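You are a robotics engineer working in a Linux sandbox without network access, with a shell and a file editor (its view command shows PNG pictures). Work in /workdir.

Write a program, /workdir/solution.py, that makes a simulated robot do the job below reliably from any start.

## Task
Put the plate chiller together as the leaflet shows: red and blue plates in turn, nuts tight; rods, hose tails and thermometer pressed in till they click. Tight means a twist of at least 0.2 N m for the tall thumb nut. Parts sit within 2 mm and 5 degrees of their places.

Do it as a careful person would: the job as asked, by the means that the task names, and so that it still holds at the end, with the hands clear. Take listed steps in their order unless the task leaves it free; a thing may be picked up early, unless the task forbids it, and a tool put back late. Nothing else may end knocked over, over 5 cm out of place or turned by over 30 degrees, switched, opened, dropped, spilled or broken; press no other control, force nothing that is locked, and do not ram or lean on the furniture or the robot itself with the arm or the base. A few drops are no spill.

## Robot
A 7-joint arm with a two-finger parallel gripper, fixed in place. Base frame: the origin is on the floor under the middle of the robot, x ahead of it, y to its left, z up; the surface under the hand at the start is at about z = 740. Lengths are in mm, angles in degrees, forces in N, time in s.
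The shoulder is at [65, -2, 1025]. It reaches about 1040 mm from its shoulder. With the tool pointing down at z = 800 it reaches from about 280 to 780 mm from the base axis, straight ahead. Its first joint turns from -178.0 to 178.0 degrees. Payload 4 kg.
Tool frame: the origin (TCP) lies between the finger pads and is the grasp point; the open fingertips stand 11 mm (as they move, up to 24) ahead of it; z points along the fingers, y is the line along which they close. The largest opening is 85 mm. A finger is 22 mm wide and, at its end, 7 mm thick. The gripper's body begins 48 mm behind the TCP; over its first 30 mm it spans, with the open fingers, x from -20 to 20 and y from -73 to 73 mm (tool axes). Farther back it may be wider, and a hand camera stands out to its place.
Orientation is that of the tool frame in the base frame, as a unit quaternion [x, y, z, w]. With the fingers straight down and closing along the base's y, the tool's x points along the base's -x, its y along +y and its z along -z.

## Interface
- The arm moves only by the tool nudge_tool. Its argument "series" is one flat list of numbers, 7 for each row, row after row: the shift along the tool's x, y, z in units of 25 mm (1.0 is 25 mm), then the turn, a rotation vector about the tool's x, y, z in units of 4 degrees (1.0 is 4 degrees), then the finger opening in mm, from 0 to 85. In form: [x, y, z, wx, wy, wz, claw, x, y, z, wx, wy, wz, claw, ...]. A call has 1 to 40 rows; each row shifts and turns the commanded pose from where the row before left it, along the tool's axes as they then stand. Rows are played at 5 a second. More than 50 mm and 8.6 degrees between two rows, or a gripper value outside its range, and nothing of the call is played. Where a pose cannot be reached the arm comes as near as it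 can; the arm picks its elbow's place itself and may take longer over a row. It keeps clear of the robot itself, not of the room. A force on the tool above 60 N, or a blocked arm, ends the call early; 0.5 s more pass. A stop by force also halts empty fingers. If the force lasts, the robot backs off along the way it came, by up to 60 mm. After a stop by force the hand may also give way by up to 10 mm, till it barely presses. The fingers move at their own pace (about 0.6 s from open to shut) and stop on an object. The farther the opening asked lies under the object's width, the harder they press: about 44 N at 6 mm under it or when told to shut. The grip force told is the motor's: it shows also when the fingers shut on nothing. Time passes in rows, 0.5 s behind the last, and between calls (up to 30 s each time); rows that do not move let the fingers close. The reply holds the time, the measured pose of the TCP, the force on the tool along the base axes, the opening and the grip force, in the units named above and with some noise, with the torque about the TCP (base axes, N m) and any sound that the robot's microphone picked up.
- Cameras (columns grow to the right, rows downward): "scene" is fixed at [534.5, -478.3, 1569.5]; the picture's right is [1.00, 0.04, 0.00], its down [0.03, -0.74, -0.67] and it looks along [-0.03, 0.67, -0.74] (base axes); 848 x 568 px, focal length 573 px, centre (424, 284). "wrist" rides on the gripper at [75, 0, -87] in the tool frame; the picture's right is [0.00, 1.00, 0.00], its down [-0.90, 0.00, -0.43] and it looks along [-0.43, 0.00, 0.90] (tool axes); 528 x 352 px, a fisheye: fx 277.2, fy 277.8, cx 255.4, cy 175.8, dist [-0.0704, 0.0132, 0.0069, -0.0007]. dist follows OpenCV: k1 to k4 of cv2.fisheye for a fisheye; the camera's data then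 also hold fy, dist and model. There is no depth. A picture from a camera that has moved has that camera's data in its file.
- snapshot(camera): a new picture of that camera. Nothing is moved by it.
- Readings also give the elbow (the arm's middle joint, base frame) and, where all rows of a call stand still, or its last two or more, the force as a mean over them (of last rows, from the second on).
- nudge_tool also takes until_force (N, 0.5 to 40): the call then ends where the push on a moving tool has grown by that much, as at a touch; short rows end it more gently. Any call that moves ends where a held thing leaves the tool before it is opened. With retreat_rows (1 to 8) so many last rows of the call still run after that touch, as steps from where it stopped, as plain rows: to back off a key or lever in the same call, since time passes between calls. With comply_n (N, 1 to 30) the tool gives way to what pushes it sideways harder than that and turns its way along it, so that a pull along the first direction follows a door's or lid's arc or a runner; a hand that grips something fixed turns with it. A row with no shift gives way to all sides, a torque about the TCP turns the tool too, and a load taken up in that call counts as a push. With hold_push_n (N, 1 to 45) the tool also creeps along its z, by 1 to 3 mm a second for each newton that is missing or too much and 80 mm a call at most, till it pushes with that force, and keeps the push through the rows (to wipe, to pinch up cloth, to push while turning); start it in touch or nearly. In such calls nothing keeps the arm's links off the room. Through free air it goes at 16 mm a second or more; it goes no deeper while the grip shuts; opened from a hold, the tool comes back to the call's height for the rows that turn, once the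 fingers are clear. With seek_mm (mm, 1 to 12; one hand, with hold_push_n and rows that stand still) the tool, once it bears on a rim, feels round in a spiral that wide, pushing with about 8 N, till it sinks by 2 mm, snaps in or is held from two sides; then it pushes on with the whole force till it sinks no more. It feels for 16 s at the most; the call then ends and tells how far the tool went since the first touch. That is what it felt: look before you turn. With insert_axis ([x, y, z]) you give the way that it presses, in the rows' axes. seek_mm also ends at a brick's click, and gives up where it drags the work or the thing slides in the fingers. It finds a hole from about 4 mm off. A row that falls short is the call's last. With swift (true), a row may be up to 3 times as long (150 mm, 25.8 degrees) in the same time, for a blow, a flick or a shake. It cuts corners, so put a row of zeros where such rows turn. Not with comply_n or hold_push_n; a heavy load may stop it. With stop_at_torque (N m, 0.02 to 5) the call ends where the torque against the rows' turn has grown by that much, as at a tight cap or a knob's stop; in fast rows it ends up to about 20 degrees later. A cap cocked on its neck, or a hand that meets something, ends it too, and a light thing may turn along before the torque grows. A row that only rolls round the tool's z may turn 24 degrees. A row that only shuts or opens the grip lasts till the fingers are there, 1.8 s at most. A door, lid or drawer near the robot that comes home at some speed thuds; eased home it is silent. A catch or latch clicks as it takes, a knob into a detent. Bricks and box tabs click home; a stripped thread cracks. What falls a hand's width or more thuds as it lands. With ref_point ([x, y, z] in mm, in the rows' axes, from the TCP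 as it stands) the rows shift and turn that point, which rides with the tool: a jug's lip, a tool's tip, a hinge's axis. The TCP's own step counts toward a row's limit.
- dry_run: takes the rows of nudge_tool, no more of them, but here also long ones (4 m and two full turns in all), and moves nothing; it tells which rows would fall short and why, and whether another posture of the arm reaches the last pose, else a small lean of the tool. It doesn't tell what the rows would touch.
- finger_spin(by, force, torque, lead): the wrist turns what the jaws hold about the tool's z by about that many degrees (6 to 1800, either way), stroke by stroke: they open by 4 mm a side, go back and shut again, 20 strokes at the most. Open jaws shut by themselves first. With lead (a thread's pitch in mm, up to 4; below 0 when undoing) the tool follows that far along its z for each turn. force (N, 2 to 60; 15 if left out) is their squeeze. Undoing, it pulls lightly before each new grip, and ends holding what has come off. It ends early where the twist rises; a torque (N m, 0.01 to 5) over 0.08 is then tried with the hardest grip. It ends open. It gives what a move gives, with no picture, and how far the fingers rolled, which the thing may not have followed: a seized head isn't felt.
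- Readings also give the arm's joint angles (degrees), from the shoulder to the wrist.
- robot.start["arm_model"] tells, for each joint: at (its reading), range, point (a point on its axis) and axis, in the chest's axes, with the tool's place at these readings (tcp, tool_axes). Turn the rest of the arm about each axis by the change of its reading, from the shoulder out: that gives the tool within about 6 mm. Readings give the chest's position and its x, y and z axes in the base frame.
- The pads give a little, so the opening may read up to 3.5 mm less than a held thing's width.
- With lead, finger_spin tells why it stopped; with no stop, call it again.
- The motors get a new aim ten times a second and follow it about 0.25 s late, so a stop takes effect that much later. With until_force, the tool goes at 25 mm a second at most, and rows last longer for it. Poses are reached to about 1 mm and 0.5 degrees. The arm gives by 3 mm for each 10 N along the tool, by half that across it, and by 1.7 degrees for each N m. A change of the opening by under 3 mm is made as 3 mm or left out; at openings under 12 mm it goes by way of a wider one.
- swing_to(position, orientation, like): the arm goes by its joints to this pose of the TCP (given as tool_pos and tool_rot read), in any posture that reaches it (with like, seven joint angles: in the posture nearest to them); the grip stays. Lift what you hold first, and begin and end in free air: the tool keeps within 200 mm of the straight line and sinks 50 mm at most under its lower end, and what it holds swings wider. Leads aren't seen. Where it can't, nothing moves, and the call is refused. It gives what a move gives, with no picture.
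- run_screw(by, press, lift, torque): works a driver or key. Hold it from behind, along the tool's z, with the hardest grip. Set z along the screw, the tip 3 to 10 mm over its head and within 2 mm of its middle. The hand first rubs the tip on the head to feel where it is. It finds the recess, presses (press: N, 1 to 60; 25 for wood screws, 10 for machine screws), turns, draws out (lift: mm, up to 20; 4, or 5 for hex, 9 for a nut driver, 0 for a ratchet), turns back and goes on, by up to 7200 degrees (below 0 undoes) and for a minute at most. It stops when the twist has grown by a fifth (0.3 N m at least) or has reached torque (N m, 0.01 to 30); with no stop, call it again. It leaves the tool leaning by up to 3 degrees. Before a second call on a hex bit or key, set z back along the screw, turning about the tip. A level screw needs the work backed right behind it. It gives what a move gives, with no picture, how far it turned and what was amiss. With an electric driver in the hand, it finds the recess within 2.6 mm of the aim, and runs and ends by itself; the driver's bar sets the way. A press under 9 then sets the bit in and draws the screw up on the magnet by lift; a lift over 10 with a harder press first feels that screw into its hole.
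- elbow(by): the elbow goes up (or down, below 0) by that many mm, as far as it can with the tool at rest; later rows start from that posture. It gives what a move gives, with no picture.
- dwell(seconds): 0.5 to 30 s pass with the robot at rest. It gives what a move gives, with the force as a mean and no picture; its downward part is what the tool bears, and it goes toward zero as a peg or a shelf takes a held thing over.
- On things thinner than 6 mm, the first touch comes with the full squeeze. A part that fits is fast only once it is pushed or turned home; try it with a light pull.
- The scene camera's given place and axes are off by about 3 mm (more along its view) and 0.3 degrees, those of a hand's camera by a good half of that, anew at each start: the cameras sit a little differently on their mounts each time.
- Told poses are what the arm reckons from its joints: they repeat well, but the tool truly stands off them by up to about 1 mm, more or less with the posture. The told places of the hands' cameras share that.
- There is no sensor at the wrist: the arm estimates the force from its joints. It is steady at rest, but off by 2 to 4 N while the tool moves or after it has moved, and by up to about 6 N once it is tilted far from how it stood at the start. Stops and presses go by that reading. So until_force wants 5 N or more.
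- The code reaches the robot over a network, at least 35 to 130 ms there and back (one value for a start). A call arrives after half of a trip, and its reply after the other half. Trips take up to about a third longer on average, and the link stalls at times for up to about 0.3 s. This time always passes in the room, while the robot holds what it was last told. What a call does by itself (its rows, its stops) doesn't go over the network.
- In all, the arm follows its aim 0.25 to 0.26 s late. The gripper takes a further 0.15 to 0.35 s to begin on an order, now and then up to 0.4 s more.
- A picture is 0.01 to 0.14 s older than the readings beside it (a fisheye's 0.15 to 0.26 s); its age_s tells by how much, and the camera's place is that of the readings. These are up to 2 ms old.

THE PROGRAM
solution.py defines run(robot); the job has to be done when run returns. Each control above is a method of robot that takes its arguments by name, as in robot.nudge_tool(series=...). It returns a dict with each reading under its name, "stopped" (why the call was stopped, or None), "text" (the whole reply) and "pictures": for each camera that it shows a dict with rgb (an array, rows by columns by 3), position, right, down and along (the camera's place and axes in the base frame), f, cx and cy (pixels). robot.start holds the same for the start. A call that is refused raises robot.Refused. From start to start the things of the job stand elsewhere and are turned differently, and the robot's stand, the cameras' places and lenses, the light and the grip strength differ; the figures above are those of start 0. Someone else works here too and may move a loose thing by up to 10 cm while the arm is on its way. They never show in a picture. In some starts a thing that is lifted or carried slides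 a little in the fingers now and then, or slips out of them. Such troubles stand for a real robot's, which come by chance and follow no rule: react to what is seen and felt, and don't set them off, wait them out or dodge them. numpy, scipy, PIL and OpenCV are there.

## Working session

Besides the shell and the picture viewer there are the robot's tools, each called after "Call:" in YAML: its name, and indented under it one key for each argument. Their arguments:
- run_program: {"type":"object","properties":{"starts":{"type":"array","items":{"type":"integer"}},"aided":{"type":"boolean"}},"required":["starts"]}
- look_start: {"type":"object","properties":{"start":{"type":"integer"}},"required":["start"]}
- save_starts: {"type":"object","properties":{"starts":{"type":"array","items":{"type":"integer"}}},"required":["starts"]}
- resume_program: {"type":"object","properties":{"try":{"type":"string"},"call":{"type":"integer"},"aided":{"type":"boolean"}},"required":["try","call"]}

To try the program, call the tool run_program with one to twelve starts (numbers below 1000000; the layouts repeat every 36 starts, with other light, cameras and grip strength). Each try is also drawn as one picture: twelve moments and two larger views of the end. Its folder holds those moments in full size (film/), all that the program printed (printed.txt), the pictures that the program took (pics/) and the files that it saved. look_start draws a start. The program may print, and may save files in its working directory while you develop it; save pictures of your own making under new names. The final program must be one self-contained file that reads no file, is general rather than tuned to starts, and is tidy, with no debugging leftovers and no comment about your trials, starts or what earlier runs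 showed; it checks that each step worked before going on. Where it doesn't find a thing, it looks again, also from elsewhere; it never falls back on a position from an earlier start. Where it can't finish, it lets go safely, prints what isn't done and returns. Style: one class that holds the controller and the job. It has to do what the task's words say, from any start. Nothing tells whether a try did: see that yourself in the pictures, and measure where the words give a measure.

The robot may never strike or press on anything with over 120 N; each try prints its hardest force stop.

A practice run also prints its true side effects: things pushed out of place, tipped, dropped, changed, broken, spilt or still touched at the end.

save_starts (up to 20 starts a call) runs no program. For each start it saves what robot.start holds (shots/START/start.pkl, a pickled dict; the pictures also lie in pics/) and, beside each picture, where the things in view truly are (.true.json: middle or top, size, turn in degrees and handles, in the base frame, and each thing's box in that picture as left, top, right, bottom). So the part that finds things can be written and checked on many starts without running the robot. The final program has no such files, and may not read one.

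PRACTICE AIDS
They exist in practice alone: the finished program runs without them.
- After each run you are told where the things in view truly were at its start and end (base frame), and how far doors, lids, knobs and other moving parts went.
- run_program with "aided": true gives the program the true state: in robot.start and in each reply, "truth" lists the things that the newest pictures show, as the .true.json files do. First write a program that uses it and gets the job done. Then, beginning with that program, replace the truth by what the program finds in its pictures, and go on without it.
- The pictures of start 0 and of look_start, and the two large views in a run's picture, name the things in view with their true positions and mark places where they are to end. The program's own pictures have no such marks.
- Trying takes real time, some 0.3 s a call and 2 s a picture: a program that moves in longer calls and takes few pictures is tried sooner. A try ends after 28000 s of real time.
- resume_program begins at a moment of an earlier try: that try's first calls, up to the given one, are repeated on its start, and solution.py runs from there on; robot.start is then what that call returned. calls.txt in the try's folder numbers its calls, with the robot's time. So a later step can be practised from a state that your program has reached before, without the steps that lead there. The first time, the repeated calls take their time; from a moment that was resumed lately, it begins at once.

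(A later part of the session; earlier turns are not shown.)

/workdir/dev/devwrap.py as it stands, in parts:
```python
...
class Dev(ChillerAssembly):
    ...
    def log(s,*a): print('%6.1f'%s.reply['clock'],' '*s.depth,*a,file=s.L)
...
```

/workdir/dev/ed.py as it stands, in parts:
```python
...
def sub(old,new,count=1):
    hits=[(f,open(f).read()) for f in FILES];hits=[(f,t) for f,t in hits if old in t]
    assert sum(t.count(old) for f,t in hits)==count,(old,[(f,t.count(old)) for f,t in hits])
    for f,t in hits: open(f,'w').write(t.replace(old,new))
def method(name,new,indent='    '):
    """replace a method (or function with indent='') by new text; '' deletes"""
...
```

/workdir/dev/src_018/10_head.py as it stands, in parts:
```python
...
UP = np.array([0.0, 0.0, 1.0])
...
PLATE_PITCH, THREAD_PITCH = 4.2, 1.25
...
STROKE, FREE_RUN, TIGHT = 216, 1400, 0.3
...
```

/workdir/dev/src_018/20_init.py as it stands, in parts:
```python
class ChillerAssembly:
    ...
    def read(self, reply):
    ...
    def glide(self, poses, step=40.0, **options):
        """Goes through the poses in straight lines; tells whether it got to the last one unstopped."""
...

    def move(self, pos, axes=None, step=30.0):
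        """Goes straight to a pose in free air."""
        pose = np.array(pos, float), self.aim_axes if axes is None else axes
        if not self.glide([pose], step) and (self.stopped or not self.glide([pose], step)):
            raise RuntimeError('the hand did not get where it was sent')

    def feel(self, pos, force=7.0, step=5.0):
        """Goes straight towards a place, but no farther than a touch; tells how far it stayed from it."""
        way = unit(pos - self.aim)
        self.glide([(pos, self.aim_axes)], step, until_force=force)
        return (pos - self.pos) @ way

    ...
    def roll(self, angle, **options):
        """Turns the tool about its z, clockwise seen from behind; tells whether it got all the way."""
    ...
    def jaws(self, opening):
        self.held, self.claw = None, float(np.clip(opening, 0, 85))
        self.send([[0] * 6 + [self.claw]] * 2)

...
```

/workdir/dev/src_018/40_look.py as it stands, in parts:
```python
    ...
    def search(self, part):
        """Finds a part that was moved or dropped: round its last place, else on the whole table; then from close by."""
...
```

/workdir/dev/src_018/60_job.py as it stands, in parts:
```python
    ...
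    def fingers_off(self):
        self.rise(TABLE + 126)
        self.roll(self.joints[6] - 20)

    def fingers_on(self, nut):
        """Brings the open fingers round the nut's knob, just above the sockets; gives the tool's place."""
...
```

```bash
cd /workdir; cat dev/src/60_job.py
```

```text
    # ---- Putting together

    def seat_pose(self, holder, place, turned):
        """The tool's pose that has the held part upright at a place on the holder."""
        axes = holder.axes @ yawed(turned) @ self.held_axes.T
        return point_of(holder, *place) - axes @ self.held_at, axes

    def line_up(self, holder, place, entry):
        """Brings the held part to just over where it enters, by sight; gives the tool's pose with the part seated."""
        part = self.held
        self.seat = thing(part.kind, point_of(holder, *place), holder.axes)
        for _ in range(3):
            ways = []
            for turned in range(0, 360, 180 if part.kind in BOXES else 10):
                pos, axes = self.seat_pose(holder, place, turned)
                joints = self.posture(pos, axes)
                if joints is not None:
                    room = 10 if part.kind == 'plate' else self.room(pos, axes, self.opening + 10)
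                    ways.append((abs(joints[6]) / 40 - min(room, 10), turned))
            if not ways:
                raise RuntimeError('the chiller is out of reach')
            turned = min(ways)[1]
            pos, axes = self.seat_pose(holder, place, turned)
            over = max(entry + 18, (CARRY_HEIGHT if part.kind in BOXES else 0) - point_of(holder, *place)[2])
            self.travel(pos + over * UP, axes)
            view = self.look()
            if part.kind != 'rod' or self.held_axes[2, 2] > -0.9:
                self.sight_hold(view)
            if self.sight_chiller(view):
                if part.kind == 'rod':
                    self.feel_hold(0.87 * np.array(place))
                pos, axes = self.seat_pose(holder, place, turned)
                self.move(pos + (entry + 8) * UP, axes, 10)
                miss = (point_of(holder, *place) - part.pos) * [1, 1, 0]
                self.move(self.aim + miss - 4 * UP)
                return self.aim * [1, 1, 0] + pos[2] * UP
        raise RuntimeError('the chiller does not stay in its place')

    def feel_hold(self, place):
        """Measures how far the rod stands out of the fingers by touching the base with it, and the rest by sight."""
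        spot, rod = point_of(self.base, *place[:2], 15), self.held
        self.move(self.aim + (spot - rod.pos) * [1, 1, 0], step=10)
        if self.feel(self.aim + spot - rod.pos - 22 * UP, 6.0, 4.0) < 2:
            raise RuntimeError('the guide rod does not touch the base')
        rod.pos[2] = spot[2]
        self.hold(rod)
        self.move(self.pos + 8 * UP, step=10)
        if self.held_axes[2, 2] > -0.9:
            view, trial = self.look(), copy(rod)
            if self.fit(trial, [view], (3, 3, 0, 2, 2, 0), (8, 5, 3, 2, 2)) > LEAST_MATCH['rod']:
                rod.pos, rod.axes = trial.pos, trial.axes
                self.hold(rod)

    def bear_down(self, force, **options):
        self.press(force, insert_axis=(-UP @ self.aim_axes).tolist(), **options)

    def leave(self, part, holder, place, spare=12):
        """Lets go of a part that is in its place, and lifts the hand clear of it."""
        self.jaws(self.opening + spare)
        turned = heading(part.axes[:, 0] @ holder.axes)
        part.pos, part.axes = point_of(holder, *place), holder.axes @ yawed(180 * round(turned / 180))
        part.fixed = True

    def lies_right(self, part):
        """Whether a picture shows the part level, in its place and at its height on the chiller."""
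        view = self.look()
        self.sight_chiller(view)
        trial = thing(part.kind, part.pos, part.axes, part.colour)
        self.fit(trial, [view], (1.5, 1.5, 4, 2, 2, 1) if part.kind in BOXES else (1, 1, 2, 0, 0, 0))
        slack = 1 if part.kind in BOXES else 1.6
        return (trial.match > LEAST_MATCH[part.kind] / slack and abs(trial.pos[2] - part.pos[2]) < 3 * slack
                and level_distance(trial.pos, part.pos) < 2.5 * slack and angle_between(trial.axes[:, 2], UP) < 3)

    def stack_plate(self, level):
        part, place = self.held, (0, 0, 15 + PLATE_PITCH * level)
        seated = self.line_up(self.base, place, 79 - place[2])
        tips = part.pos[2] - (self.pos[2] - fingertip(self.opening))
        if self.feel(seated + max(-1, tips + 1.5) * UP, 8.0) > 6:
            raise RuntimeError('the gasket plate does not go down the rods')
        self.leave(part, self.base, place, 10)
        self.rise()
        if not self.lies_right(part):
            part.fixed = part.seen = False
            raise RuntimeError('the gasket plate does not lie flat on the stack')

    def lay_cover(self):
        part, place = self.held, (0, 0, 15 + PLATE_PITCH * 8)
        seated = self.line_up(self.base, place, 83 - place[2])
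        if self.feel(seated - 2 * UP, 12.0) > 10:
            self.bear_down(14, seek_mm=4)
            if self.feel(np.r_[self.aim[:2], seated[2] - 2], 12.0) > 10:
                raise RuntimeError('the pressure plate does not go over the studs')
        self.leave(part, self.base, place)
        self.rise(CARRY_HEIGHT + 50)
        if not self.lies_right(part):
            part.fixed = part.seen = False
            raise RuntimeError('the pressure plate does not lie flat on the stack')

    def push_in(self, holder, place, entry):
        """Presses the held rod, hose tail or thermometer into its hole till it clicks."""
        part = self.held
        seated = self.line_up(holder, place, entry)
        self.clicked = False
        if self.feel(seated - 2 * UP, 7.0, 3.0) > entry - 3 and not self.clicked:
            self.bear_down(10, seek_mm=4)
            if self.pos[2] - seated[2] > entry - 5 and not self.clicked:
                raise RuntimeError(f'the {name_of(part.kind, part.colour)} does not find its hole')
        if not self.clicked and self.held_axes[2, 2] < -0.9:
            self.feel(np.r_[self.aim[:2], seated[2] - 9], 22.0, 2.0)
        self.move(np.r_[self.aim[:2], self.pos[2]])
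        self.leave(part, holder, place)
        self.rise(surface(part)[:, 2].max() + entry + 30)
        if not self.clicked:
            self.press_home(part, entry)

    def press_home(self, part, entry):
        """Presses on top of a part with shut fingers, where the grip's friction is not enough."""
        top = np.r_[part.pos[:2], surface(part)[:, 2].max() + fingertip(0)]
        self.jaws(0)
        self.move(top + (entry + 3) * UP, turn(-lean_of(self.aim_axes)) @ self.aim_axes, 10)
        self.feel(top + 3 * UP, 7.0, 3.0)
        self.feel(top - 20 * UP, 40.0, 1.0)
        if not self.clicked and self.pos[2] > top[2] - 4:
            self.bear_down(45)
        proud = self.pos[2] - top[2]
        self.move(top + (entry + 10) * UP)
        if not self.clicked and abs(proud) > 1.5:
            part.fixed = part.seen = False
            part.pos = part.pos + max(proud, 0) * UP
            raise RuntimeError(f'the {name_of(part.kind, part.colour)} did not click')

    def set_nut(self, stud):
        part, place = self.held, (*stud, 65.3)
        seated = self.line_up(self.base, place, 83 - place[2])
        if self.feel(seated - 2 * UP, 6.0, 3.0) > 9:
            self.bear_down(9, seek_mm=4)
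            if self.feel(np.r_[self.aim[:2], seated[2] - 2], 6.0, 3.0) > 9:
                raise RuntimeError('the thumb nut does not go over its stud')
        self.leave(part, self.base, place, 9)
        self.rise(TABLE + 126)
        if not self.lies_right(part):
            part.fixed = part.seen = False
            raise RuntimeError('the thumb nut does not sit on its stud')

    def stroke(self, place, steps):
        """Grips the nut anew and turns it on by a stroke in so many steps, or till it is tight; tells whether it is."""
        self.roll(self.joints[6] - STROKE / 2)
        self.move(place)
        self.jaws(0)
        if not 21 < self.opening < 28:
            raise RuntimeError('the fingers missed the thumb nut')
        self.move(place - 1.2 * UP)
        peaks = 0
        for _ in range(steps):
            if peaks < 2:
                self.roll(STROKE / steps)
                peaks += self.reply['moment'][2] > TIGHT
        self.jaws(34)
        return peaks == 2

    def run_down(self, nut):
        """Screws a nut down to just above the pressure plate."""
        place = self.fingers_on(nut)
        while nut.screwed < FREE_RUN:
            self.stroke(place, 1)
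            self.note_stroke(nut)
        self.fingers_off()

    def tighten(self, nut):
        """Gives a nut one stroke with the twist watched; tells whether it is tight."""
        tight = self.stroke(self.fingers_on(nut), 9)
        self.note_stroke(nut)
        self.fingers_off()
        return tight

    def note_stroke(self, nut):
        nut.screwed += STROKE
        nut.pos = np.r_[nut.pos[:2], max(nut.pos[2] - THREAD_PITCH * STROKE / 360, self.cover.pos[2] + 9)]

    def fingers_off(self):
        self.rise(TABLE + 126)
        self.roll(self.joints[6] - 20)

    def fingers_on(self, nut):
        """Brings the open fingers round the nut's knob, just above the sockets; gives the tool's place."""
        for _ in range(3):
            over = np.r_[nut.pos[:2], TABLE + 126]
            self.travel(over, facing(heading(over - self.shoulder) + np.clip(self.joints[6], -120, 120)), 36)
            if self.sight_chiller(self.look()):
                place = np.r_[nut.pos[:2], TABLE + 77.7 + fingertip(25)]
                self.move(np.r_[place[:2], self.aim[2] - 4])
                if self.feel(place) < 3:
                    return place
                self.rise()
        raise RuntimeError('the fingers do not get round the thumb nut')

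    def attempt(self, step, tries=3):
        """Does a step, and again from a raised hand if it goes amiss."""
        for left in reversed(range(tries)):
            try:
                return step()
            except (RuntimeError, ValueError, self.robot.Refused) as problem:
                if not left:
                    raise
                print(f'Trying again: {problem}.')
                self.back_off()

    def fell_into_place(self, part):
        """Whether a part that needs no pressing lies just where it was being brought."""
        if self.seat is None or part.kind not in ('plate', 'cover', 'nut'):
            return False
        x, y, z = (part.pos - self.seat.pos) @ self.seat.axes
        askew = abs(wrap(heading(part.axes[:, 0] @ self.seat.axes), 180)) if part.kind in BOXES else 0
        return np.hypot(x, y) < 1.8 and abs(z) < 2.5 and max(askew, angle_between(part.axes[:, 2], UP)) < 2.5

    def install(self, kind, colour, put_in_place):
        """Fetches a part and puts it in its place, again if it is lost or does not go in; gives the part."""
        def step():
            if self.held is None:
                for part in filter(self.fell_into_place, self.loose(kind, colour)):
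                    part.pos, part.axes, part.fixed = self.seat.pos, self.seat.axes, True
                    return part
                self.fetch(kind, colour)
            part = self.held
            put_in_place()
            return part

        self.seat = None
        return self.attempt(step, 10)

    def back_off(self):
        """Opens fingers that hold nothing, and lifts the hand."""
        if self.held is None and self.reply['gripper_force'] > 5:
            self.jaws(self.opening + 12)
        height = np.clip(self.aim[2] + 15, CARRY_HEIGHT + 40, max(self.aim[2], CARRY_HEIGHT + 120))
        self.glide([self.eased(np.r_[self.aim[:2], height], self.aim_axes)], 15)

    def fit_rods(self):
        for hole in ROD_HOLES:
            self.install('rod', None, lambda: self.push_in(self.base, (*hole, 3.5), 11.5))

    def fit_plates(self):
        for level in range(8):
            self.install('plate', ('red', 'blue')[level % 2], lambda: self.stack_plate(level))

    def fit_cover(self):
        self.install('cover', None, self.lay_cover)

    def fit_nuts(self):
        """All nuts are run down first and then tightened crosswise by turns, so that the pressure plate stays level."""
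        nuts = []
        for stud in STUDS:
            nuts.append(self.install('nut', None, lambda: self.set_nut(stud)))
            self.attempt(lambda: self.run_down(nuts[-1]))
        for _ in range(3):
            slack = nuts
            for _ in range(10):
                slack = [nut for nut in slack if not self.attempt(lambda: self.tighten(nut))]
            if slack:
                raise RuntimeError('a thumb nut does not get tight')

    def fit_tails(self):
        def push_tail():
            free = sockets[self.held.colour]
            self.push_in(self.cover, (*free[-1], 13), 12)
            free.pop()

        self.attempt(self.sight_cover)
        sockets = {colour: list(places) for colour, places in SOCKETS.items()}
        while any(sockets.values()):
            self.install('tail', None, push_tail)

    def fit_thermometer(self):
        self.install('thermometer', None, lambda: self.push_in(self.cover, (0, 0, 10.5), 17.5))

    def let_go(self):
        """Sets down whatever is still in the hand, and lifts the hand clear."""
        self.back_off()
        if self.held is not None:
            spot = self.free_spots(self.held)[0]
            low = self.pos + np.r_[spot[:2] - centre(self.held)[:2], TABLE - surface(self.held)[:, 2].min()]
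            self.travel(low + 30 * UP, self.aim_axes)
            self.feel(low - 3 * UP)
            self.jaws(self.opening + 16)
        self.rise(TABLE + 220)

    def run(self):
        steps = [('finding the kit', lambda: self.attempt(self.survey)), ('guide rods', self.fit_rods),
                 ('gasket plates', self.fit_plates), ('pressure plate', self.fit_cover), ('thumb nuts', self.fit_nuts),
                 ('hose tails', self.fit_tails), ('thermometer', self.fit_thermometer)]
        try:
            while steps:
                steps[0][1]()
                steps.pop(0)
            print('The plate chiller is put together.')
        except Exception as problem:
            print(f'Stopped: {problem}. Not done:', ', '.join(name for name, _ in steps))
        try:
            self.attempt(self.let_go)
        except Exception as problem:
            print(f'The hand could not be cleared: {problem}.')


def run(robot):
    ChillerAssembly(robot).run()
```

```bash
cd /workdir; sed -n 305,325p dev/src/10_head.py; cat dev/devwrap.py; cat dev/off.py; cat dev/cases.py; cat dev/ed.py; ls runs | tail -30
```

```text
        corners = [(-213, 0, 200), (-213, 0, 0), (213, 0, 0), (213, 0, 200)]
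        for a, b in zip(corners, corners[1:]):
            straight(a, b)
    else:
        for x, y, a, b, low, high in BOXES.get(part.kind, []):
            corners = np.array([(x - a, y - b), (x + a, y - b), (x + a, y + b), (x - a, y + b)], float)
            for start, end in zip(corners, np.roll(corners, -1, 0)):
                near = (eye[:2] - start) @ [end[1] - start[1], start[0] - end[0]] > 0
                z = low if near and part.kind != 'base' else high
                straight((*start, z), (*end, z))
                outer = gap(lines[-1][0] * [1, 1, 0] + (low + high) / 2 * UP, thing(part.kind, 0, np.eye(3))) > -0.1
                lines[-1] = (lines[-1][0][outer], lines[-1][1][outer], 'any', False)
    for x, y, low, high, radius in ROUNDS.get(part.kind, []) if part.kind != 'cover' else []:
        spread = np.degrees(np.arccos(min(1, radius / level_distance(eye, (x, y)))))
        for side in (-spread, spread):
            flank = [x, y, 0] + yawed(heading(eye - [x, y, 0]) + side) @ [radius, 0, 0]
            straight(flank + low * UP, flank + high * UP)
        for z in {'base': [], 'rod': {0, 75} & {low, high}, 'thermometer': {low} - {0}}.get(part.kind, [low, high]):
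            ring(x, y, z, radius)
    for circle in CIRCLES.get(part.kind, []):
        ring(*circle)
"""development wrapper: logs calls and keeps pictures"""
import sys,pickle,time,traceback
from copy import deepcopy
from chiller import *
np.set_printoptions(precision=1,suppress=True,linewidth=250)
def pose(p): return '%s %s y%.1f t%.1f m%.2f'%(name_of(p.kind,p.colour),p.pos,heading(p.axes[:,0]),angle_between(p.axes[:,2],UP),p.match)
class Dev(ChillerAssembly):
    def __init__(s,robot):
        s.L=open('log.txt','w',buffering=1);s.S=open('shots.pk','wb');s.n=0;s.depth=0;s.t0=time.process_time();s.w0=time.time();s.pending=None
        pickle.dump({k:v for k,v in robot.start.items()},s.S)
        super().__init__(robot)
    def log(s,*a): print('%6.1f'%s.reply['clock'],' '*s.depth,*a,file=s.L)
    def state(s): return deepcopy({k:v for k,v in s.__dict__.items() if k in('parts','base','block','cover','held','held_at','held_axes','mount','table_outline','table_colour','table_sector','aim','aim_axes','claw','pos','axes','opening','joints')})
    def read(s,r):
        super().read(r)
        x=[l[:110] for l in r.get('text','').split('\n') if l.startswith(('heard','stopped','the tool went')) or 'short' in l]
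        x=[l.split(';')[0].replace('the force on the tool changed by as much as was asked','touch') for l in x]
        if x: s.log('   >',s.pos,'F',r['ft_force'],'g',s.opening,x)
    tw=''
    def fit(s,part,*a,**k):
        s.lastfit=part;return super().fit(part,*a,**k)
    def roll(s,a,**k):
        r=super().roll(a,**k);s.tw+=' %s%.2f'%('' if a==24 else '(%.0f)'%a,s.reply['moment'][2])+('/%.1f'%s.opening if a==24 else '');return r
    def jaws(s,o):
        super().jaws(o)
        if o==34 and s.tw: s.log('twist',s.tw,'| %.2f'%s.reply['moment'][2],s.pos,'j',np.round(s.joints[[2,6]]));s.tw=''
    def develop(s,pic,pos,axes,opening):
        v=super().develop(pic,pos,axes,opening);v.n=s.n
        ok,buf=cv2.imencode('.png',pic['rgb'])
        pickle.dump(dict(pic,rgb=buf,n=s.n,state=s.state(),clock=s.reply['clock']),s.S);s.S.flush();s.n+=1
        return v
def wrapm(name,after=None,before=None):
    f=getattr(ChillerAssembly,name,None)
    if f is None: return
    def g(s,*a,**k):
        if before: s.log(name,before(s,*a,**k))
        s.depth+=1
        try: r=f(s,*a,**k)
        except RuntimeError as e:
            if not getattr(e,'logged',0): s.log('!!',name,e,s.pos,s.joints);e.logged=1
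            raise
        except Exception as e:
            if not getattr(e,'logged',0): s.log('!! BUG',traceback.format_exc());print('BUG',name,repr(e));e.logged=1
            raise
        finally: s.depth-=1
        if after: s.log(name+':',after(s,r,*a,**k))
        return r
    setattr(Dev,name,g)
wrapm('survey',lambda s,r:'mount %s cpu %.0f\n'%(s.mount.round(2).tolist(),time.process_time()-s.t0)+'\n'.join('      '+pose(p) for p in s.parts))
wrapm('install',lambda s,r,*a:'done cpu %.0f wall %.0f'%(time.process_time()-s.t0,time.time()-s.w0),lambda s,k,c,*a:(k,c))
wrapm('travel',lambda s,r,p,*a,**k:'%s e%s j%s'%(s.pos,s.pos-p,np.round(s.joints[[2,4,6]])))
wrapm('swing',lambda s,r,*a,**k:'%s'%s.joints)
wrapm('feel',lambda s,r,p,*a,**k:'short %.1f at %s e%s %s'%(r,s.pos,s.pos-p,a))
wrapm('press',lambda s,r,f,*a,**k:'%s %s F%s clicked %s'%(f,s.pos,s.reply['ft_force'],s.clicked))
wrapm('confirm',lambda s,r,p,v,*a:'#%d %s %s'%(v.n,r,pose(p)))
wrapm('search',lambda s,r,p:'#%d %s'%(s.n-1,pose(p)),lambda s,p:pose(p))
wrapm('take',lambda s,r,p,g:'open %.1f F%.0f at %s'%(s.opening,s.reply['gripper_force'],s.held_at),lambda s,p,g:'%s lean %.0f open %.0f cost %.1f'%(pose(p),angle_between(g.axes[:,2],-UP),g.opening,g.cost))
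wrapm('sight_hold',lambda s,r,v:'#%d at %s m%.2f tilt %.1f'%(v.n,s.held_at,s.held.match,angle_between(s.held_axes[:,2],-UP)))
wrapm('lies_right',lambda s,r,p:'%s d%s %s'%(r,s.lastfit.pos-p.pos,pose(s.lastfit)))
wrapm('sight_cover',lambda s,r:'%s | %s'%(pose(s.base),pose(s.cover)))
wrapm('feel_hold',lambda s,r,p:'at %s'%s.held_at)
wrapm('press_home',lambda s,r,p,e:'clicked %s'%s.clicked)
wrapm('plan_turn',lambda s,r,p:'None '+pose(p) if r is None else 'to %s lean %.0f width %.0f cpu %.0f'%(r[1],angle_between(r[2][:,2],-UP),r[0].width,time.process_time()-s.t0))
wrapm('slide',lambda s,r,p,*a:pose(p),lambda s,p,w,l:'%s by %.0f'%(pose(p),l))
wrapm('tighten',lambda s,r,n,*a:'%s %.0f %s j%s'%(r,n.screwed,n.pos,np.round(s.joints[[2,6]])))
wrapm('find_chiller',lambda s,r,*a:pose(r))
wrapm('line_up',lambda s,r,h,p,e:'miss %s'%(point_of(h,*p)-s.held.pos))
for n in ('move','fetch','push_in','stack_plate','lay_cover','set_nut','sight_chiller','look_at','send','run_down','let_go','fit_nuts','fit_tails'): wrapm(n)
def guard(j,f):
    try: f()
    except Exception: traceback.print_exc(file=j.L);traceback.print_exc(limit=-2,file=sys.stdout)
    j.log('END cpu %.0f'%(time.process_time()-j.t0));pickle.dump(dict(n=-1,state=j.state()),j.S);j.S.close();j.L.close()
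wrapm('find_anywhere',lambda s,r,p,v,*w:'%s views %s cpu %.0f'%(pose(r)+' s%.2f'%r.score if r else None,[x.n for x in v],time.process_time()-s.t0))
class Drop(Dev):
    """lets parts fall on purpose, to practise finding them again"""
    P={'rod':.4,'plate':.17,'cover':.4,'nut':.35,'tail':.12,'thermometer':.4}
    armed=False;rng=None;dropped=()
    def travel(s,*a,**k):
        if s.rng is None: s.rng=np.random.default_rng(int(s.robot.start['pictures']['scene']['rgb'].sum())+s.SEED)
        s.armed=s.held is not None and not any(s.held is p for p in s.dropped) and s.rng.random()<s.P[s.held.kind]
        try: return super().travel(*a,**k)
        finally: s.armed=False
    SEED=0
    def send(s,rows,**o):
        if s.armed and len(rows)>5:
            s.armed=False;s.dropped+=(s.held,)
            n=min(len(rows),36);k=int(n*s.rng.uniform(.7 if s.rng.random()<.5 else .1,1))
            s.log('DROP',pose(s.held),'row',k,'of',len(rows))
            rows=[list(r) for r in rows[:k+4]]+[[0]*7]*2
            for r in rows[max(k-2,0):]: r[6]=min(85,s.opening+16)
            s.read(s.robot.nudge_tool(series=[float(v) for r in rows for v in r]))
            lost,s.held=s.held,None;lost.seen=False
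            s.jaws(0);s.aim,s.aim_axes=s.pos,s.axes
            raise RuntimeError(f'the {name_of(lost.kind, lost.colour)} was let fall')
        return super().send(rows,**o)
    def attempt(s,step,tries=3): return super().attempt(step,min(tries,5))
    def tighten(s,nut): return True
    def run_down(s,nut): pass
    def install(s,kind,colour,put):
        try: return super().install(kind,colour,put)
        except RuntimeError as e:
            s.log('!! GIVEN UP',kind,e);print('GIVEN UP',kind,e)
            s.let_go()
            bad=[p for p in s.parts if p.kind==kind and not p.fixed and colour in (None,p.colour)]
            bad.sort(key=lambda p:not any(p is q for q in s.dropped))
            s.parts=[p for p in s.parts if p is not bad[0]]
            if kind in('tail','cover','plate'): raise
"""offline helpers"""
import sys,pickle,time; sys.path.insert(0,'/workdir'); sys.path.insert(0,'/workdir/dev')
from chiller import *
from mont import mont
np.set_printoptions(precision=1,suppress=True,linewidth=200)
RUNS=['012_start0','012_start1','012_start2','012_start5','012_start9','012_start13','012_start15','012_start21','012_start23','012_start29','012_start31']
def job(run):
    V,st=pickle.load(open(f'/workdir/runs/{run}/shots.pkl','rb'))
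    j=ChillerAssembly.__new__(ChillerAssembly)
    try: ChillerAssembly.__init__(j,SimpleNamespace(start=st))
    except Exception as e: print('init',e)
    W=[]
    for v in V:
        w=j.develop(v,v['tool_pos'],v['tool_axes'],v['opening']);w.rgb=v['rgb'];w.tag=v.get('tag');w.truth=v.get('truth');w.opening=v['opening'];W.append(w)
    return j,W,st
def overlay(j,view,parts,scale=2,crop=None,mask=False,covering=()):
    im=cv2.resize(view.rgb[...,::-1],None,fx=scale,fy=scale,interpolation=cv2.INTER_CUBIC)
    if mask:
        m=cv2.resize(view.free,None,fx=scale,fy=scale,interpolation=cv2.INTER_NEAREST);c,_=cv2.findContours(m,cv2.RETR_LIST,cv2.CHAIN_APPROX_NONE);cv2.drawContours(im,c,-1,(255,255,0),1)
    for p in parts:
        if p.kind=='rack': continue
        loc,ac,fo,cl=j.measure_lines(p,view,2,covering);of=fo-(project(view,j.mount,loc@p.axes.T+p.pos)*ac).sum(1)
        for q,o,c in zip((project(view,j.mount,loc@p.axes.T+p.pos)+.5)*scale-.5,of,cl):
            cv2.circle(im,tuple(np.int32(np.round(q*4))),4,(0,255,255) if abs(o)<.9 and c>.5 else (255,0,255),-1,shift=2)
    if crop is not None:
        u=(project(view,j.mount,crop[0][None])[0]+.5)*scale
        im=cv2.getRectSubPix(im,crop[1],(float(u[0]),float(u[1])))
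    return im
NAMES={'chiller base':'base','red gasket plate':'plate','blue gasket plate':'plate','black pressure plate':'cover','brass guide rod':'rod','tall thumb nut':'nut'}
def from_truth(t):
    k=NAMES[t['name']];return resting(k,t['centre'],yawed(t['yaw']),t['foot_top_z'][0],t['name'].split()[0] if k=='plate' else None)
def load(run):
    f=open(f'/workdir/runs/{run}/shots.pk','rb');st=pickle.load(f);S=[]
    while 1:
        try: S.append(pickle.load(f))
        except Exception: break
    return st,S
def at(st,S,n):
    """job as it stood when picture n was taken, and the view"""
    import copy
    j=ChillerAssembly(SimpleNamespace(start=st));j.__dict__.update(copy.deepcopy(S[n]['state']));[vars(p).setdefault(k,0) for p in j.parts for k in('misses','screwed','searches')];return j,(view(j,S[n]) if 'rgb' in S[n] else None)
def view(j,p):
    q=dict(p,rgb=cv2.imdecode(p['rgb'],1));s=p['state'];v=j.develop(q,s['pos'],s['axes'],s['opening']);v.rgb=q['rgb'];v.n=p['n'];return v
def show(run,ns,out='/workdir/v/a.png',cols=3,scale=1,marks=True):
    st,S=load(run);ims=[]
    for n in ns:
        j,v=at(st,S,n);im=overlay(j,v,j.parts if marks else [],scale,covering=[]);cv2.putText(im,'%s #%d %.0f'%(run,n,S[n]['clock']),(3,14),0,.5,(255,0,255),2);ims.append(im)
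    if out: mont(ims,out,cols)
    return ims
def plan(j,size=430,window=None,marks=()):
    w=j.table_window() if window is None else window;s=size/max(w[2]-w[0],w[3]-w[1])
    im=np.full((size,size,3),255,np.uint8);P=lambda p:np.int32(np.stack([(p[...,0]-w[0])*s,size-(p[...,1]-w[1])*s],-1))
    cv2.polylines(im,[P(j.table_outline)],True,(0,160,0),1)
    for r in (236,728): cv2.circle(im,tuple(int(v) for v in P(j.shoulder)),int(r*s),(200,200,200),1)
    for p in j.parts:
        c={'red':(0,0,220),'blue':(220,0,0)}.get(p.colour,(60,60,60))
        for q in pieces(p.kind): cv2.polylines(im,[cv2.convexHull(P(q@p.axes.T+p.pos))],True,c,1)
    for m in marks: cv2.circle(im,tuple(int(v) for v in P(m)),int(35*s),(255,0,255),1)
    return im
def layouts():
    for run,(st,parts,outl) in pickle.load(open('/workdir/dev/layouts.pk','rb')).items():
        j=ChillerAssembly(SimpleNamespace(start=st));j.parts=parts;j.table_outline=outl
        for k in('base','block','cover'): setattr(j,k,next(p for p in parts if p.kind==k))
        yield run,j
import glob,os,copy
def surveys(pattern='01[4-9]_*'):
    return [os.path.basename(os.path.dirname(f)) for f in sorted(glob.glob(f'/workdir/runs/{pattern}/shots.pk'))]
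def after_survey(run):
    """job with leaflet, cover and mount as after calibration, and the ten views"""
    st,S=load(run)
    k=next(i for i,s in enumerate(S) if np.any(s['state']['mount']))
    j,_=at(st,S,k);V=[view(j,S[i]) for i in range(k)]
    full=at(st,S,next(i for i,s in enumerate(S) if s['state']['base'] is not None and any(p.kind=='rack' for p in s['state']['parts'])))[0]
    j.parts=[p for p in j.parts if p.kind in('leaflet','cover')];j.base=j.block=None
    return j,V,full
"""offline: rerun the search on the pictures of logged searches"""
from off import *
import re
def cases(pattern,first_only=True):
    for run in surveys(pattern):
        L=open(f'/workdir/runs/{run}/log.txt').read().split('\n');fresh=True
        for i,l in enumerate(L):
            if 'take: ' in l or 'install (' in l: fresh=True
            m=re.match(r' *[\d.]+ +search (.*?) \[(.*?)\]',l)
            if m and (fresh or not first_only):
                fresh=False
                f=next((x for x in L[i:] if 'find_anywhere:' in x),None)
                if f: yield run,m.group(1),np.array(m.group(2).split(),float),eval(re.search(r'views (\[.*?\])',f).group(1))
KINDS={name_of(k,c):(k,c) for k,c,_ in KIT}
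def solve(c):
    run,name,pos,ns=c;st,S=load(run);j,_=at(st,S,ns[0]);V=[view(j,S[n]) for n in ns];k,col=KINDS[name]
    part=thing(k,pos,np.eye(3),col);t=time.process_time()
    j.seats=[('rod',j.base,(*h,3.5)) for h in ROD_HOLES]+[('nut',j.base,(*h,65.3)) for h in STUDS]+[('plate',j.base,(0,0,15+PLATE_PITCH*sum(p.kind=='plate' and p.fixed for p in j.parts))),('cover',j.base,(0,0,48.6))];f=j.find_anywhere(part,V,around(pos,230),0.05);t=time.process_time()-t
    P=centre(f) if f else np.r_[pos[:2],760]
    ims=[overlay(j,v,[f] if f else [],1.0 if k in BOXES or not f else 2,crop=(P,(200,200))) for v in V[:2]]
    im=np.hstack(ims);cv2.putText(im,f'{run[1:3]}_{run[9:]} #{ns[0]} {name[:12]} '+(f's{f.score:.2f} m{f.match:.2f} z{centre(f)[2]:.0f} t{angle_between(f.axes[:,2],UP):.0f} c{max(j.contact(f)):.0f}' if f else 'NONE')+f' {t:.0f}s',(2,11),0,.4,(255,0,255),1)
    return im
if __name__=='__main__':
    from multiprocessing import Pool
    C=[c for c in cases(sys.argv[1]) if re.search(sys.argv[2],f'{c[1]} {c[0]} #{c[3][0]}')];print(len(C))
    with Pool(2) as p: mont(p.map(solve,C[int(sys.argv[3]) if len(sys.argv)>3 else 0:][:24]),'/workdir/v/a.png',4)
"""small editing helpers for the source pieces"""
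import glob,re
FILES=sorted(glob.glob('/workdir/dev/src/*.py'))
def sub(old,new,count=1):
    hits=[(f,open(f).read()) for f in FILES];hits=[(f,t) for f,t in hits if old in t]
    assert sum(t.count(old) for f,t in hits)==count,(old,[(f,t.count(old)) for f,t in hits])
    for f,t in hits: open(f,'w').write(t.replace(old,new))
def method(name,new,indent='    '):
    """replace a method (or function with indent='') by new text; '' deletes"""
    for f in FILES:
        t=open(f).read();m=re.search(r'^%sdef %s\(.*?(?=^\n*(%s\S|\S)|\Z)'%(indent,name,indent),t,re.S|re.M)
        if m:
            s=m.start();rest=t[s:].split('\n');n=1
            while n<len(rest) and (rest[n]=='' or rest[n].startswith(indent+' ')): n+=1
            while rest[n-1]=='': n-=1
            tail=rest[n:]
            if not new.strip():
                while tail and tail[0]=='' and len(tail)>1: tail=tail[1:]
            open(f,'w').write(t[:s]+(new.strip('\n')+'\n' if new.strip() else '')+'\n'.join(tail));return
    raise KeyError(name)
016_start3
016_start30
016_start32
016_start33
016_start34
016_start6
017_start36
017_start37
017_start39
017_start40
017_start41
017_start42
017_start43
017_start45
017_start46
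017_start49
017_start54
017_start57
018_start47
018_start51
018_start56
018_start59
018_start65
018_start66
018_start67
018_start71
018_start78
018_start85
018_start90
018_start93
```

```bash
cd /workdir; grep -h "twist" runs/018_start56/log.txt | cut -c1-220 | head -60
```

```text
 531.7    twist  (-79)-0.11 (216)0.02 | -0.15 [ 552.  -205.3  840.3] j [ 60. -74.]
 542.7    twist  (-182)-0.17 (216)-0.04 | -0.11 [ 551.8 -204.2  840.6] j [  77. -100.]
 553.7    twist  (-208)-0.15 (216)-0.03 | -0.11 [ 552.7 -204.3  840.8] j [  78. -107.]
 565.1    twist  (-215)-0.04 (216)-0.03 | 0.02 [ 552.  -204.3  841. ] j [  79. -109.]
 576.0    twist  (-217)-0.16 (216)-0.17 | -0.02 [ 552.8 -205.   839.7] j [  62. -115.]
 588.4    twist  (-223)-0.06 (216)-0.01 | -0.21 [ 552.3 -204.3  840.6] j [  60. -110.]
 599.9    twist  (-218)-0.02 (216)-0.13 | -0.13 [ 551.7 -204.5  841.2] j [  58. -109.]
 628.8     twist  (-130)-0.07 | 0.02 [ 469.  -117.2  831.4] j [-12.  22.]
 646.1    twist  (-92)-0.06 (216)-0.15 | -0.16 [ 468.3 -115.8  839.9] j [ 74. -48.]
 656.9    twist  (-156)-0.13 (216)-0.22 | -0.15 [ 467.2 -116.3  840.2] j [  77. -106.]
 668.4    twist  (-214)-0.18 (216)-0.12 | 0.01 [ 467.9 -116.2  840.4] j [  78. -108.]
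 680.0    twist  (-216)-0.04 (216)-0.03 | 0.04 [ 467.4 -116.1  840.4] j [  89. -102.]
 691.5    twist  (-210)-0.07 (216)0.02 | 0.00 [ 466.5 -116.   840.8] j [  71. -118.]
 703.1    twist  (-226)-0.23 (216)-0.12 | -0.17 [ 467.6 -116.3  840.2] j [  82. -102.]
 714.3    twist  (-210)0.05 (216)-0.09 | -0.13 [ 467.  -116.2  840.7] j [  83. -107.]
 757.4    twist  (-129)-0.19 (-132)-0.10 (216)-0.15 | -0.15 [ 468.2 -204.   840.2] j [ 71. -51.]
 767.7    twist  (-159)-0.23 (216)0.00 | -0.08 [ 468.4 -205.9  840.2] j [  72. -107.]
 778.9    twist  (-215)-0.10 (216)-0.13 | -0.17 [ 467.7 -204.2  840.9] j [  72. -108.]
 790.4    twist  (-216)-0.11 (216)-0.12 | 0.02 [ 467.3 -204.3  840.9] j [  86. -101.]
 801.0    twist  (-209)-0.08 (216)-0.20 | -0.21 [ 468.6 -205.3  840.1] j [  69. -117.]
 812.8    twist  (-225)-0.11 (216)-0.09 | -0.09 [ 468.2 -204.3  840.6] j [  84. -100.]
 825.4    twist  (-208)-0.11 (216)-0.11 | -0.11 [ 467.5 -204.2  840.4] j [  85. -108.]
 866.8    twist  (-129)-0.13 (-134)-0.17 (216)-0.23 | -0.15 [ 552.7 -117.9  840.4] j [ 69. -56.]
 877.1    twist  (-164)-0.16 (216)-0.14 | -0.16 [ 553.3 -117.3  840.1] j [  66. -109.]
 888.1    twist  (-217)-0.13 (216)-0.19 | -0.22 [ 552.6 -117.8  840.4] j [  61. -111.]
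 899.5    twist  (-219)-0.18 (216)-0.08 | -0.11 [ 552.5 -116.7  840.8] j [  61. -108.]
 910.4    twist  (-216)-0.07 (216)-0.16 | -0.17 [ 552.7 -117.9  839.7] j [  61. -108.]
 921.2    twist  (-216)-0.23 (216)-0.06 | -0.05 [ 552.6 -117.8  840.4] j [  61. -108.]
 932.2    twist  (-216)-0.04 (216)-0.15 | -0.13 [ 552.7 -118.1  840.3] j [  63. -107.]
 959.9    twist  (-128)-0.26 (-143)0.06 -0.16/25.0 -0.18/25.0 -0.15/25.0 -0.09/25.0 -0.05/25.0 -0.02/25.0 -0.25/25.0 -0.02/25.0 -0.06/25.0 | -0.17 [ 552.3 -204.6  840.3] j [ 80. -68.]
 982.7    twist  (-90)-0.26 (-112)-0.15 -0.07/25.6 -0.07/25.6 -0.24/25.6 -0.11/25.6 -0.08/25.6 -0.14/25.0 -0.18/25.0 -0.10/25.0 -0.14/25.0 | -0.15 [ 467.8 -117.   840.3] j [ 79. -61.]
1004.6    twist  (-84)-0.01 (-117)-0.13 -0.06/25.0 -0.11/25.0 -0.12/25.0 -0.01/25.0 -0.10/25.0 -0.12/25.0 -0.18/25.0 -0.05/25.0 0.01/25.0 | -0.16 [ 468.3 -205.4  839.8] j [ 82. -66.]
1026.6    twist  (-88)-0.30 (-118)-0.10 -0.06/25.0 -0.19/25.0 -0.09/25.0 -0.28/25.0 -0.13/25.0 -0.14/25.0 -0.24/25.0 -0.07/25.0 -0.06/25.0 | -0.14 [ 553.  -117.8  839.6] j [ 78. -69.]
1049.7    twist  (-91)-0.22 (-115)-0.11 -0.05/25.0 -0.07/25.0 -0.02/25.0 -0.15/25.0 0.01/25.0 0.06/25.0 0.04/25.0 0.28/25.3 -0.13/25.6 | -0.12 [ 551.8 -205.1  840.5] j [ 80. -72.]
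1073.7    twist  (-93)-0.10 (-114)-0.11 -0.08/25.0 -0.07/25.0 -0.01/25.0 0.03/25.0 -0.12/25.0 0.03/25.0 0.07/25.0 0.26/25.3 -0.06/25.6 | -0.14 [ 468.6 -116.5  840.2] j [ 78. -62.]
1096.0    twist  (-84)-0.11 (-119)-0.22 -0.06/25.0 -0.05/25.0 -0.13/25.0 -0.14/25.0 -0.12/25.0 0.01/25.0 0.34/25.0 0.05/25.9 0.14/25.6 | -0.18 [ 469.1 -203.6  840.4] j [ 81. -65.]
1118.6    twist  (-87)-0.26 (-119)-0.23 -0.07/25.0 -0.12/25.0 -0.18/25.0 -0.15/25.0 -0.09/25.0 -0.22/25.0 -0.10/25.0 0.55/25.3 -0.27/25.3 | -0.25 [ 552.6 -116.2  840.2] j [ 77. -69.]
1139.9    twist  (-90)-0.40 (-115)-0.06 0.12/25.9 0.23/25.3 -0.37/25.6 0.05/25.9 0.43/25.3 -0.21/25.6 0.16/25.9 0.31/25.3 | -0.15 [ 552.4 -204.2  840. ] j [ 64. -53.]
1160.6    twist  (-75)-0.21 (-114)-0.18 0.31/25.0 -0.02/25.9 0.16/25.6 -0.21/25.0 -0.33/25.9 0.32/25.6 | -0.07 [ 469.1 -116.7  839.2] j [ 25. -22.]
1186.0    twist  (-44)-0.19 (-111)-0.13 -0.24/25.9 0.08/25.6 -0.54/25.0 0.01/25.9 0.02/25.6 -0.37/25.3 -0.06/25.9 0.26/25.6 -0.20/25.3 | -0.13 [ 468.4 -203.7  839.9] j [ 67. -61.]
1209.1    twist  (-82)-0.27 (-129)-0.09 0.35/25.6 -0.15/25.0 -0.05/25.9 0.25/25.6 -0.22/25.0 -0.03/25.9 0.30/25.6 -0.28/25.0 -0.03/25.9 | -0.24 [ 552.4 -116.9  839.7] j [ 85. -58.]
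1237.0    twist  (-79)-0.09 (-117)-0.01 0.13/25.9 0.42/25.6 -0.31/25.3 -0.07/25.9 0.21/25.6 -0.29/25.3 -0.02/25.9 0.21/25.6 -0.18/25.3 | -0.07 [ 469.2 -203.2  841.2] j [ 67. -62.]
1260.4    twist  (-84)-0.15 (-129)-0.07 0.19/25.6 -0.15/25.3 0.09/25.9 0.12/25.6 -0.22/25.3 -0.11/25.9 0.23/25.6 -0.19/25.3 0.04/25.9 | -0.21 [ 552.3 -116.8  840.7] j [ 85. -57.]
1287.0    twist  (-79)-0.24 (-116)-0.21 0.08/25.9 0.34/25.6 -0.53/25.3 -0.01/25.9 0.05/25.6 -0.51/25.3 0.00/25.9 0.09/25.6 -0.21/25.3 | -0.14 [ 468.2 -204.6  840.2] j [ 67. -62.]
1311.5    twist  (-84)-0.18 (-129)-0.15 0.28/25.6 -0.32/25.3 0.00/25.9 0.00/25.6 -0.17/25.3 0.05/25.9 0.17/25.6 -0.29/25.3 0.10/25.9 | -0.11 [ 552.  -117.1  840.7] j [ 85. -57.]
1339.1    twist  (-79)-0.29 (-116)-0.05 -0.02/25.9 0.20/25.6 -0.29/25.3 -0.12/25.9 0.28/25.6 -0.40/25.3 0.00/25.9 0.24/25.6 -0.30/25.3 | 0.02 [ 469.  -203.5  841.2] j [ 67. -62.]
1362.0    twist  (-83)-0.17 (-129)-0.39 0.24/25.3 -0.19/25.3 0.12/25.9 0.24/25.3 -0.41/25.3 -0.06/25.9 0.12/25.3 -0.23/25.3 0.06/25.9 | -0.22 [ 552.7 -116.   840.9] j [ 85. -57.]
1389.1    twist  (-79)-0.26 (-116)-0.11 0.12/25.9 0.23/25.6 -0.20/25.3 -0.01/25.9 0.12/25.6 -0.11/25.3 0.02/25.9 0.27/25.6 -0.26/25.3 | -0.14 [ 469.  -203.1  841.1] j [ 67. -62.]
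1411.4    twist  (-83)-0.18 (-129)-0.25 0.48/25.3 -0.10/25.3 0.02/25.9 0.21/25.3 -0.26/25.3 -0.11/25.9 0.31/25.3 | -0.27 [ 553.4 -117.2  840.6] j [ 58. -23.]
1438.7    twist  (-44)-0.27 (-108)-0.13 0.08/25.9 0.15/25.6 -0.26/25.3 -0.01/25.9 0.32/25.6 -0.38/25.3 -0.09/25.9 0.17/25.6 -0.26/25.3 | -0.14 [ 468.3 -204.6  840.4] j [ 70. -61.]
1462.4    twist  (-82)-0.14 (-124)-0.24 -0.10/25.9 0.00/25.6 -0.03/25.0 -0.04/25.9 0.09/25.6 -0.11/25.0 -0.09/25.9 0.16/25.6 -0.21/25.0 | -0.19 [ 469.4 -203.   841.6] j [ 86. -56.]
1489.4    twist  (-78)-0.29 (-122)-0.28 0.23/25.9 0.25/25.0 -0.22/25.6 0.20/25.9 0.04/25.0 -0.13/25.6 -0.10/25.9 0.22/25.0 -0.15/25.6 | -0.25 [ 468.3 -204.3  840.3] j [ 83. -50.]
```

```bash
cd /workdir; cat > /tmp/tw.py <<'E'
import glob,re,numpy as np
for f in sorted(glob.glob('runs/018_*/log.txt')):
    L=open(f).read().split('\n');idle=[];out=[]
    free=[]
    for i,l in enumerate(L):
        if ' twist ' in l:
            toks=l.split('twist')[1].split('|')[0].split()
            st=[tuple(map(float,t.split('/'))) for t in toks if '/' in t]
            for t in toks:
                m=re.match(r'\((-?\d+)\)(-?[\d.]+)',t)
                if m and int(m.group(1))==216: free.append(float(m.group(2)))
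            if st:
                b=np.median(free)
                nx=L[i+1] if 'tighten' in L[i+1] else next((x for x in L[i:] if 'tighten' in x),'')
                m=re.search(r'tighten: (\w+) (\d+)',nx)
                s=''.join('B' if (t-b>0.3 and k and o>st[k-1][1]+.2) else 'T' if t-b>0.3 else 'o' if k and o>st[k-1][1]+.2 else '.' for k,(t,o) in enumerate(st))
                out.append((m.group(2) if m else '?')+':'+s)
    if out: print(f[5:16],'bias %.2f sd %.2f'%(np.median(free),np.std(free)),' '.join(out[:26]))
E
python3 /tmp/tw.py
```

```text
018_start47 bias 0.01 sd 0.07 1728:......... 1728:......... 1728:......... 1728:......... 1944:........B 1944:...T.T 1944:......BoT 1944:.......TB 2160:.BT 2376:T.oT 2160:.ToT 2160:ToB 2160:.oBT 2592:TT 2376:.T.oT 2376:TT 2376:TT
018_start51 bias 0.06 sd 0.07 1728:......... 1728:......... 1728:......... 1728:......... 1944:........o 1944:......B.B 1944:.......B. 1944:......T.o 2160:T.B 2160:Too 2160:.oT.oT 2376:ToB 2160:.Too 2376:T.oT 2376:.oToo 2592:.BT 2376:T.o 2592:.T 2592:.T.oT
018_start56 bias -0.12 sd 0.07 1728:......... 1728:......... 1728:......... 1728:......... 1944:.......Bo 1944:.......Bo 1944:......To. 1944:.......B. 2160:.TooTooT 2160:To..oT 2160:...o..oT. 2160:T.oT.oT.o 2376:.T.oT.oT. 2376:T.o..oT.o 2592:.T.o..o.. 2592:T.o..o..o 2808:.T.oT.oT. 2808:T.oT.o..o 3024:.T.o..oT. 3024:T.oT.oT 3240:...oT.o.. 3456:...o..o.. 3672:TToB.ooTo
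018_start59 bias 0.09 sd 0.06 1728:......... 1728:......... 1728:......... 1728:......... 1944:.......TB 1944:......T 1944:.......To 1944:........T 2160:T.oT 2160:T.oT 2160:.B.o 2160:T.oT 2376:.Too 2376:T.oT 2376:TT 2376:.oT 2592:TT
018_start65 bias -0.06 sd 0.09 1728:......... 1728:......... 1728:......... 1728:......... 1944:........B 1944:.....T.oT 1944:......TB 1944:.......To 2160:...oTToT. 2160:TT 2160:To.T 2376:.T.oT 2592:...oT.oT. 2376:.T.oT 2160:.T.oT 2376:.oT.oT 2808:TT.BT 3024:T.oT 2592:To.T 2376:TT 2592:.T.oT.BT. 2808:.oT.oT
018_start66 bias 0.12 sd 0.06 1728:......... 1728:......... 1728:......... 1728:......... 1944:........B 1944:... 1944:......T 1944:........T 2160:.oT 2160:To 2160:...BoT 2160:.B 2376:.BT 2376:TooT 2376:.BT 2376:T.B 2592:.oT.o
018_start67 bias 0.03 sd 0.10 1728:......... 1728:......... 1728:......... 1728:......... 1944:.......TB 1944:......T 1944:......TT 1944:.......T. 2160:ToT 2160:TT 2160:TB 2160:TB 2376:ToB 2376:.oToB 2376:TB 2376:.BT 2592:ToB
018_start71 bias -0.04 sd 0.06 1728:......... 1728:......... 1728:......... 1728:......... 1944:........o 1944:.......B. 1944:.......Bo 1944:.......To 2160:TooT 2160:TBT 2160:.oT.o..oT 2160:T.o..B 2376:.oT.oT 2376:.oT.oT 2376:ToB 2376:ToB 2592:T.oT 2592:.oT.oT 2592:T.oT.oT 2592:.oToB
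018_start78 bias 0.14 sd 0.12 1728:......... 1728:......... 1728:......... 1728:......... 1944:........ 1944:.....B 1944:......TB 1944:......TB 2160:T. 2160:TB 2160:TT 2160:T. 2376:.o 2376:.T.oT 2376:.T 2376:T.
018_start85 bias 0.17 sd 0.07 1728:......... 1728:......... 1728:......... 1728:......... 1944:........T 1944:..... 1944:......B 1944:.......B 2160:T. 2160:..T 2160:.B 2160:.BT 2376:.T 2376:TB 2376:.T 2376:T.
018_start93 bias -0.01 sd 0.05 1728:......... 1728:......... 1728:......... 1728:......... 1944:.......oT 1944:......TB 1944:......TB 1944:.......T. 2160:.BT 2160:ToT 2376:T.oT 2160:.T.BT 2160:TT 2376:.oT.o..o. 2592:T.oT 2592:T.oT 2376:.T.oT 2376:TT 2808:.oT.oT
```

```bash
cd /workdir; cat > /tmp/e.py <<'E'
import sys; sys.path.insert(0,'/workdir/dev')
from ed import *
method('move','''
    def move(self, pos, axes=None, step=30.0):
        """Goes straight to a pose in free air; after a push it takes more than one go."""
        pose = np.array(pos, float), self.aim_axes if axes is None else axes
        for _ in range(4):
            if self.glide([pose], step):
                return
            if self.stopped:
                break
        raise RuntimeError('the hand did not get where it was sent')
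''')
method('stroke','''
    def grip_nut(self, place):
        """Winds the wrist back for a stroke and shuts the fingers on the knob."""
        self.roll(self.joints[6] - STROKE / 2)
        self.move(place)
        self.jaws(0)
        if not 21 < self.opening < 28:
            raise RuntimeError('the fingers missed the thumb nut')
        self.move(place - 1.2 * UP)
''')
method('run_down','''
    def run_down(self, nut):
        """Screws a nut down to just above the pressure plate, and notes what twist is read while it runs free."""
        place = self.fingers_on(nut)
        while nut.screwed < FREE_RUN:
            self.grip_nut(place)
            self.roll(STROKE)
            self.idle_twists.append(self.reply['moment'][2])
            self.end_stroke(nut)
        self.fingers_off()
''')
method('tighten','''
    def tighten(self, nut):
        """Gives a nut one stroke; it is tight if the twist rises or the pads ride over the knob's ribs, twice over."""
        self.grip_nut(self.fingers_on(nut))
        signs = 0
        for step in range(9):
            if signs < 2:
                before = self.opening
                self.roll(STROKE / 9)
                signs += (self.reply['moment'][2] - np.median(self.idle_twists) > TIGHT
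                          or step > 0 and self.opening > before + 0.2)
        self.end_stroke(nut)
        self.fingers_off()
        return signs == 2
''')
method('note_stroke','''
    def end_stroke(self, nut):
        self.jaws(34)
        nut.screwed += STROKE
        nut.pos = np.r_[nut.pos[:2], max(nut.pos[2] - THREAD_PITCH * STROKE / 360, self.cover.pos[2] + 9)]
''')
sub("        self.clicked = False\n        self.read(robot.start)","        self.clicked = False\n        self.idle_twists = []\n        self.read(robot.start)")
E
python3 /tmp/e.py; grep -n "" runs/018_start90/log.txt | awk -F: '$1>0' | grep -n "install ('nut'" 
```

```text
287:287: 625.5   install ('nut', None)
314:314: 741.5   install ('nut', None)
359:359: 925.8   install ('nut', None)
```

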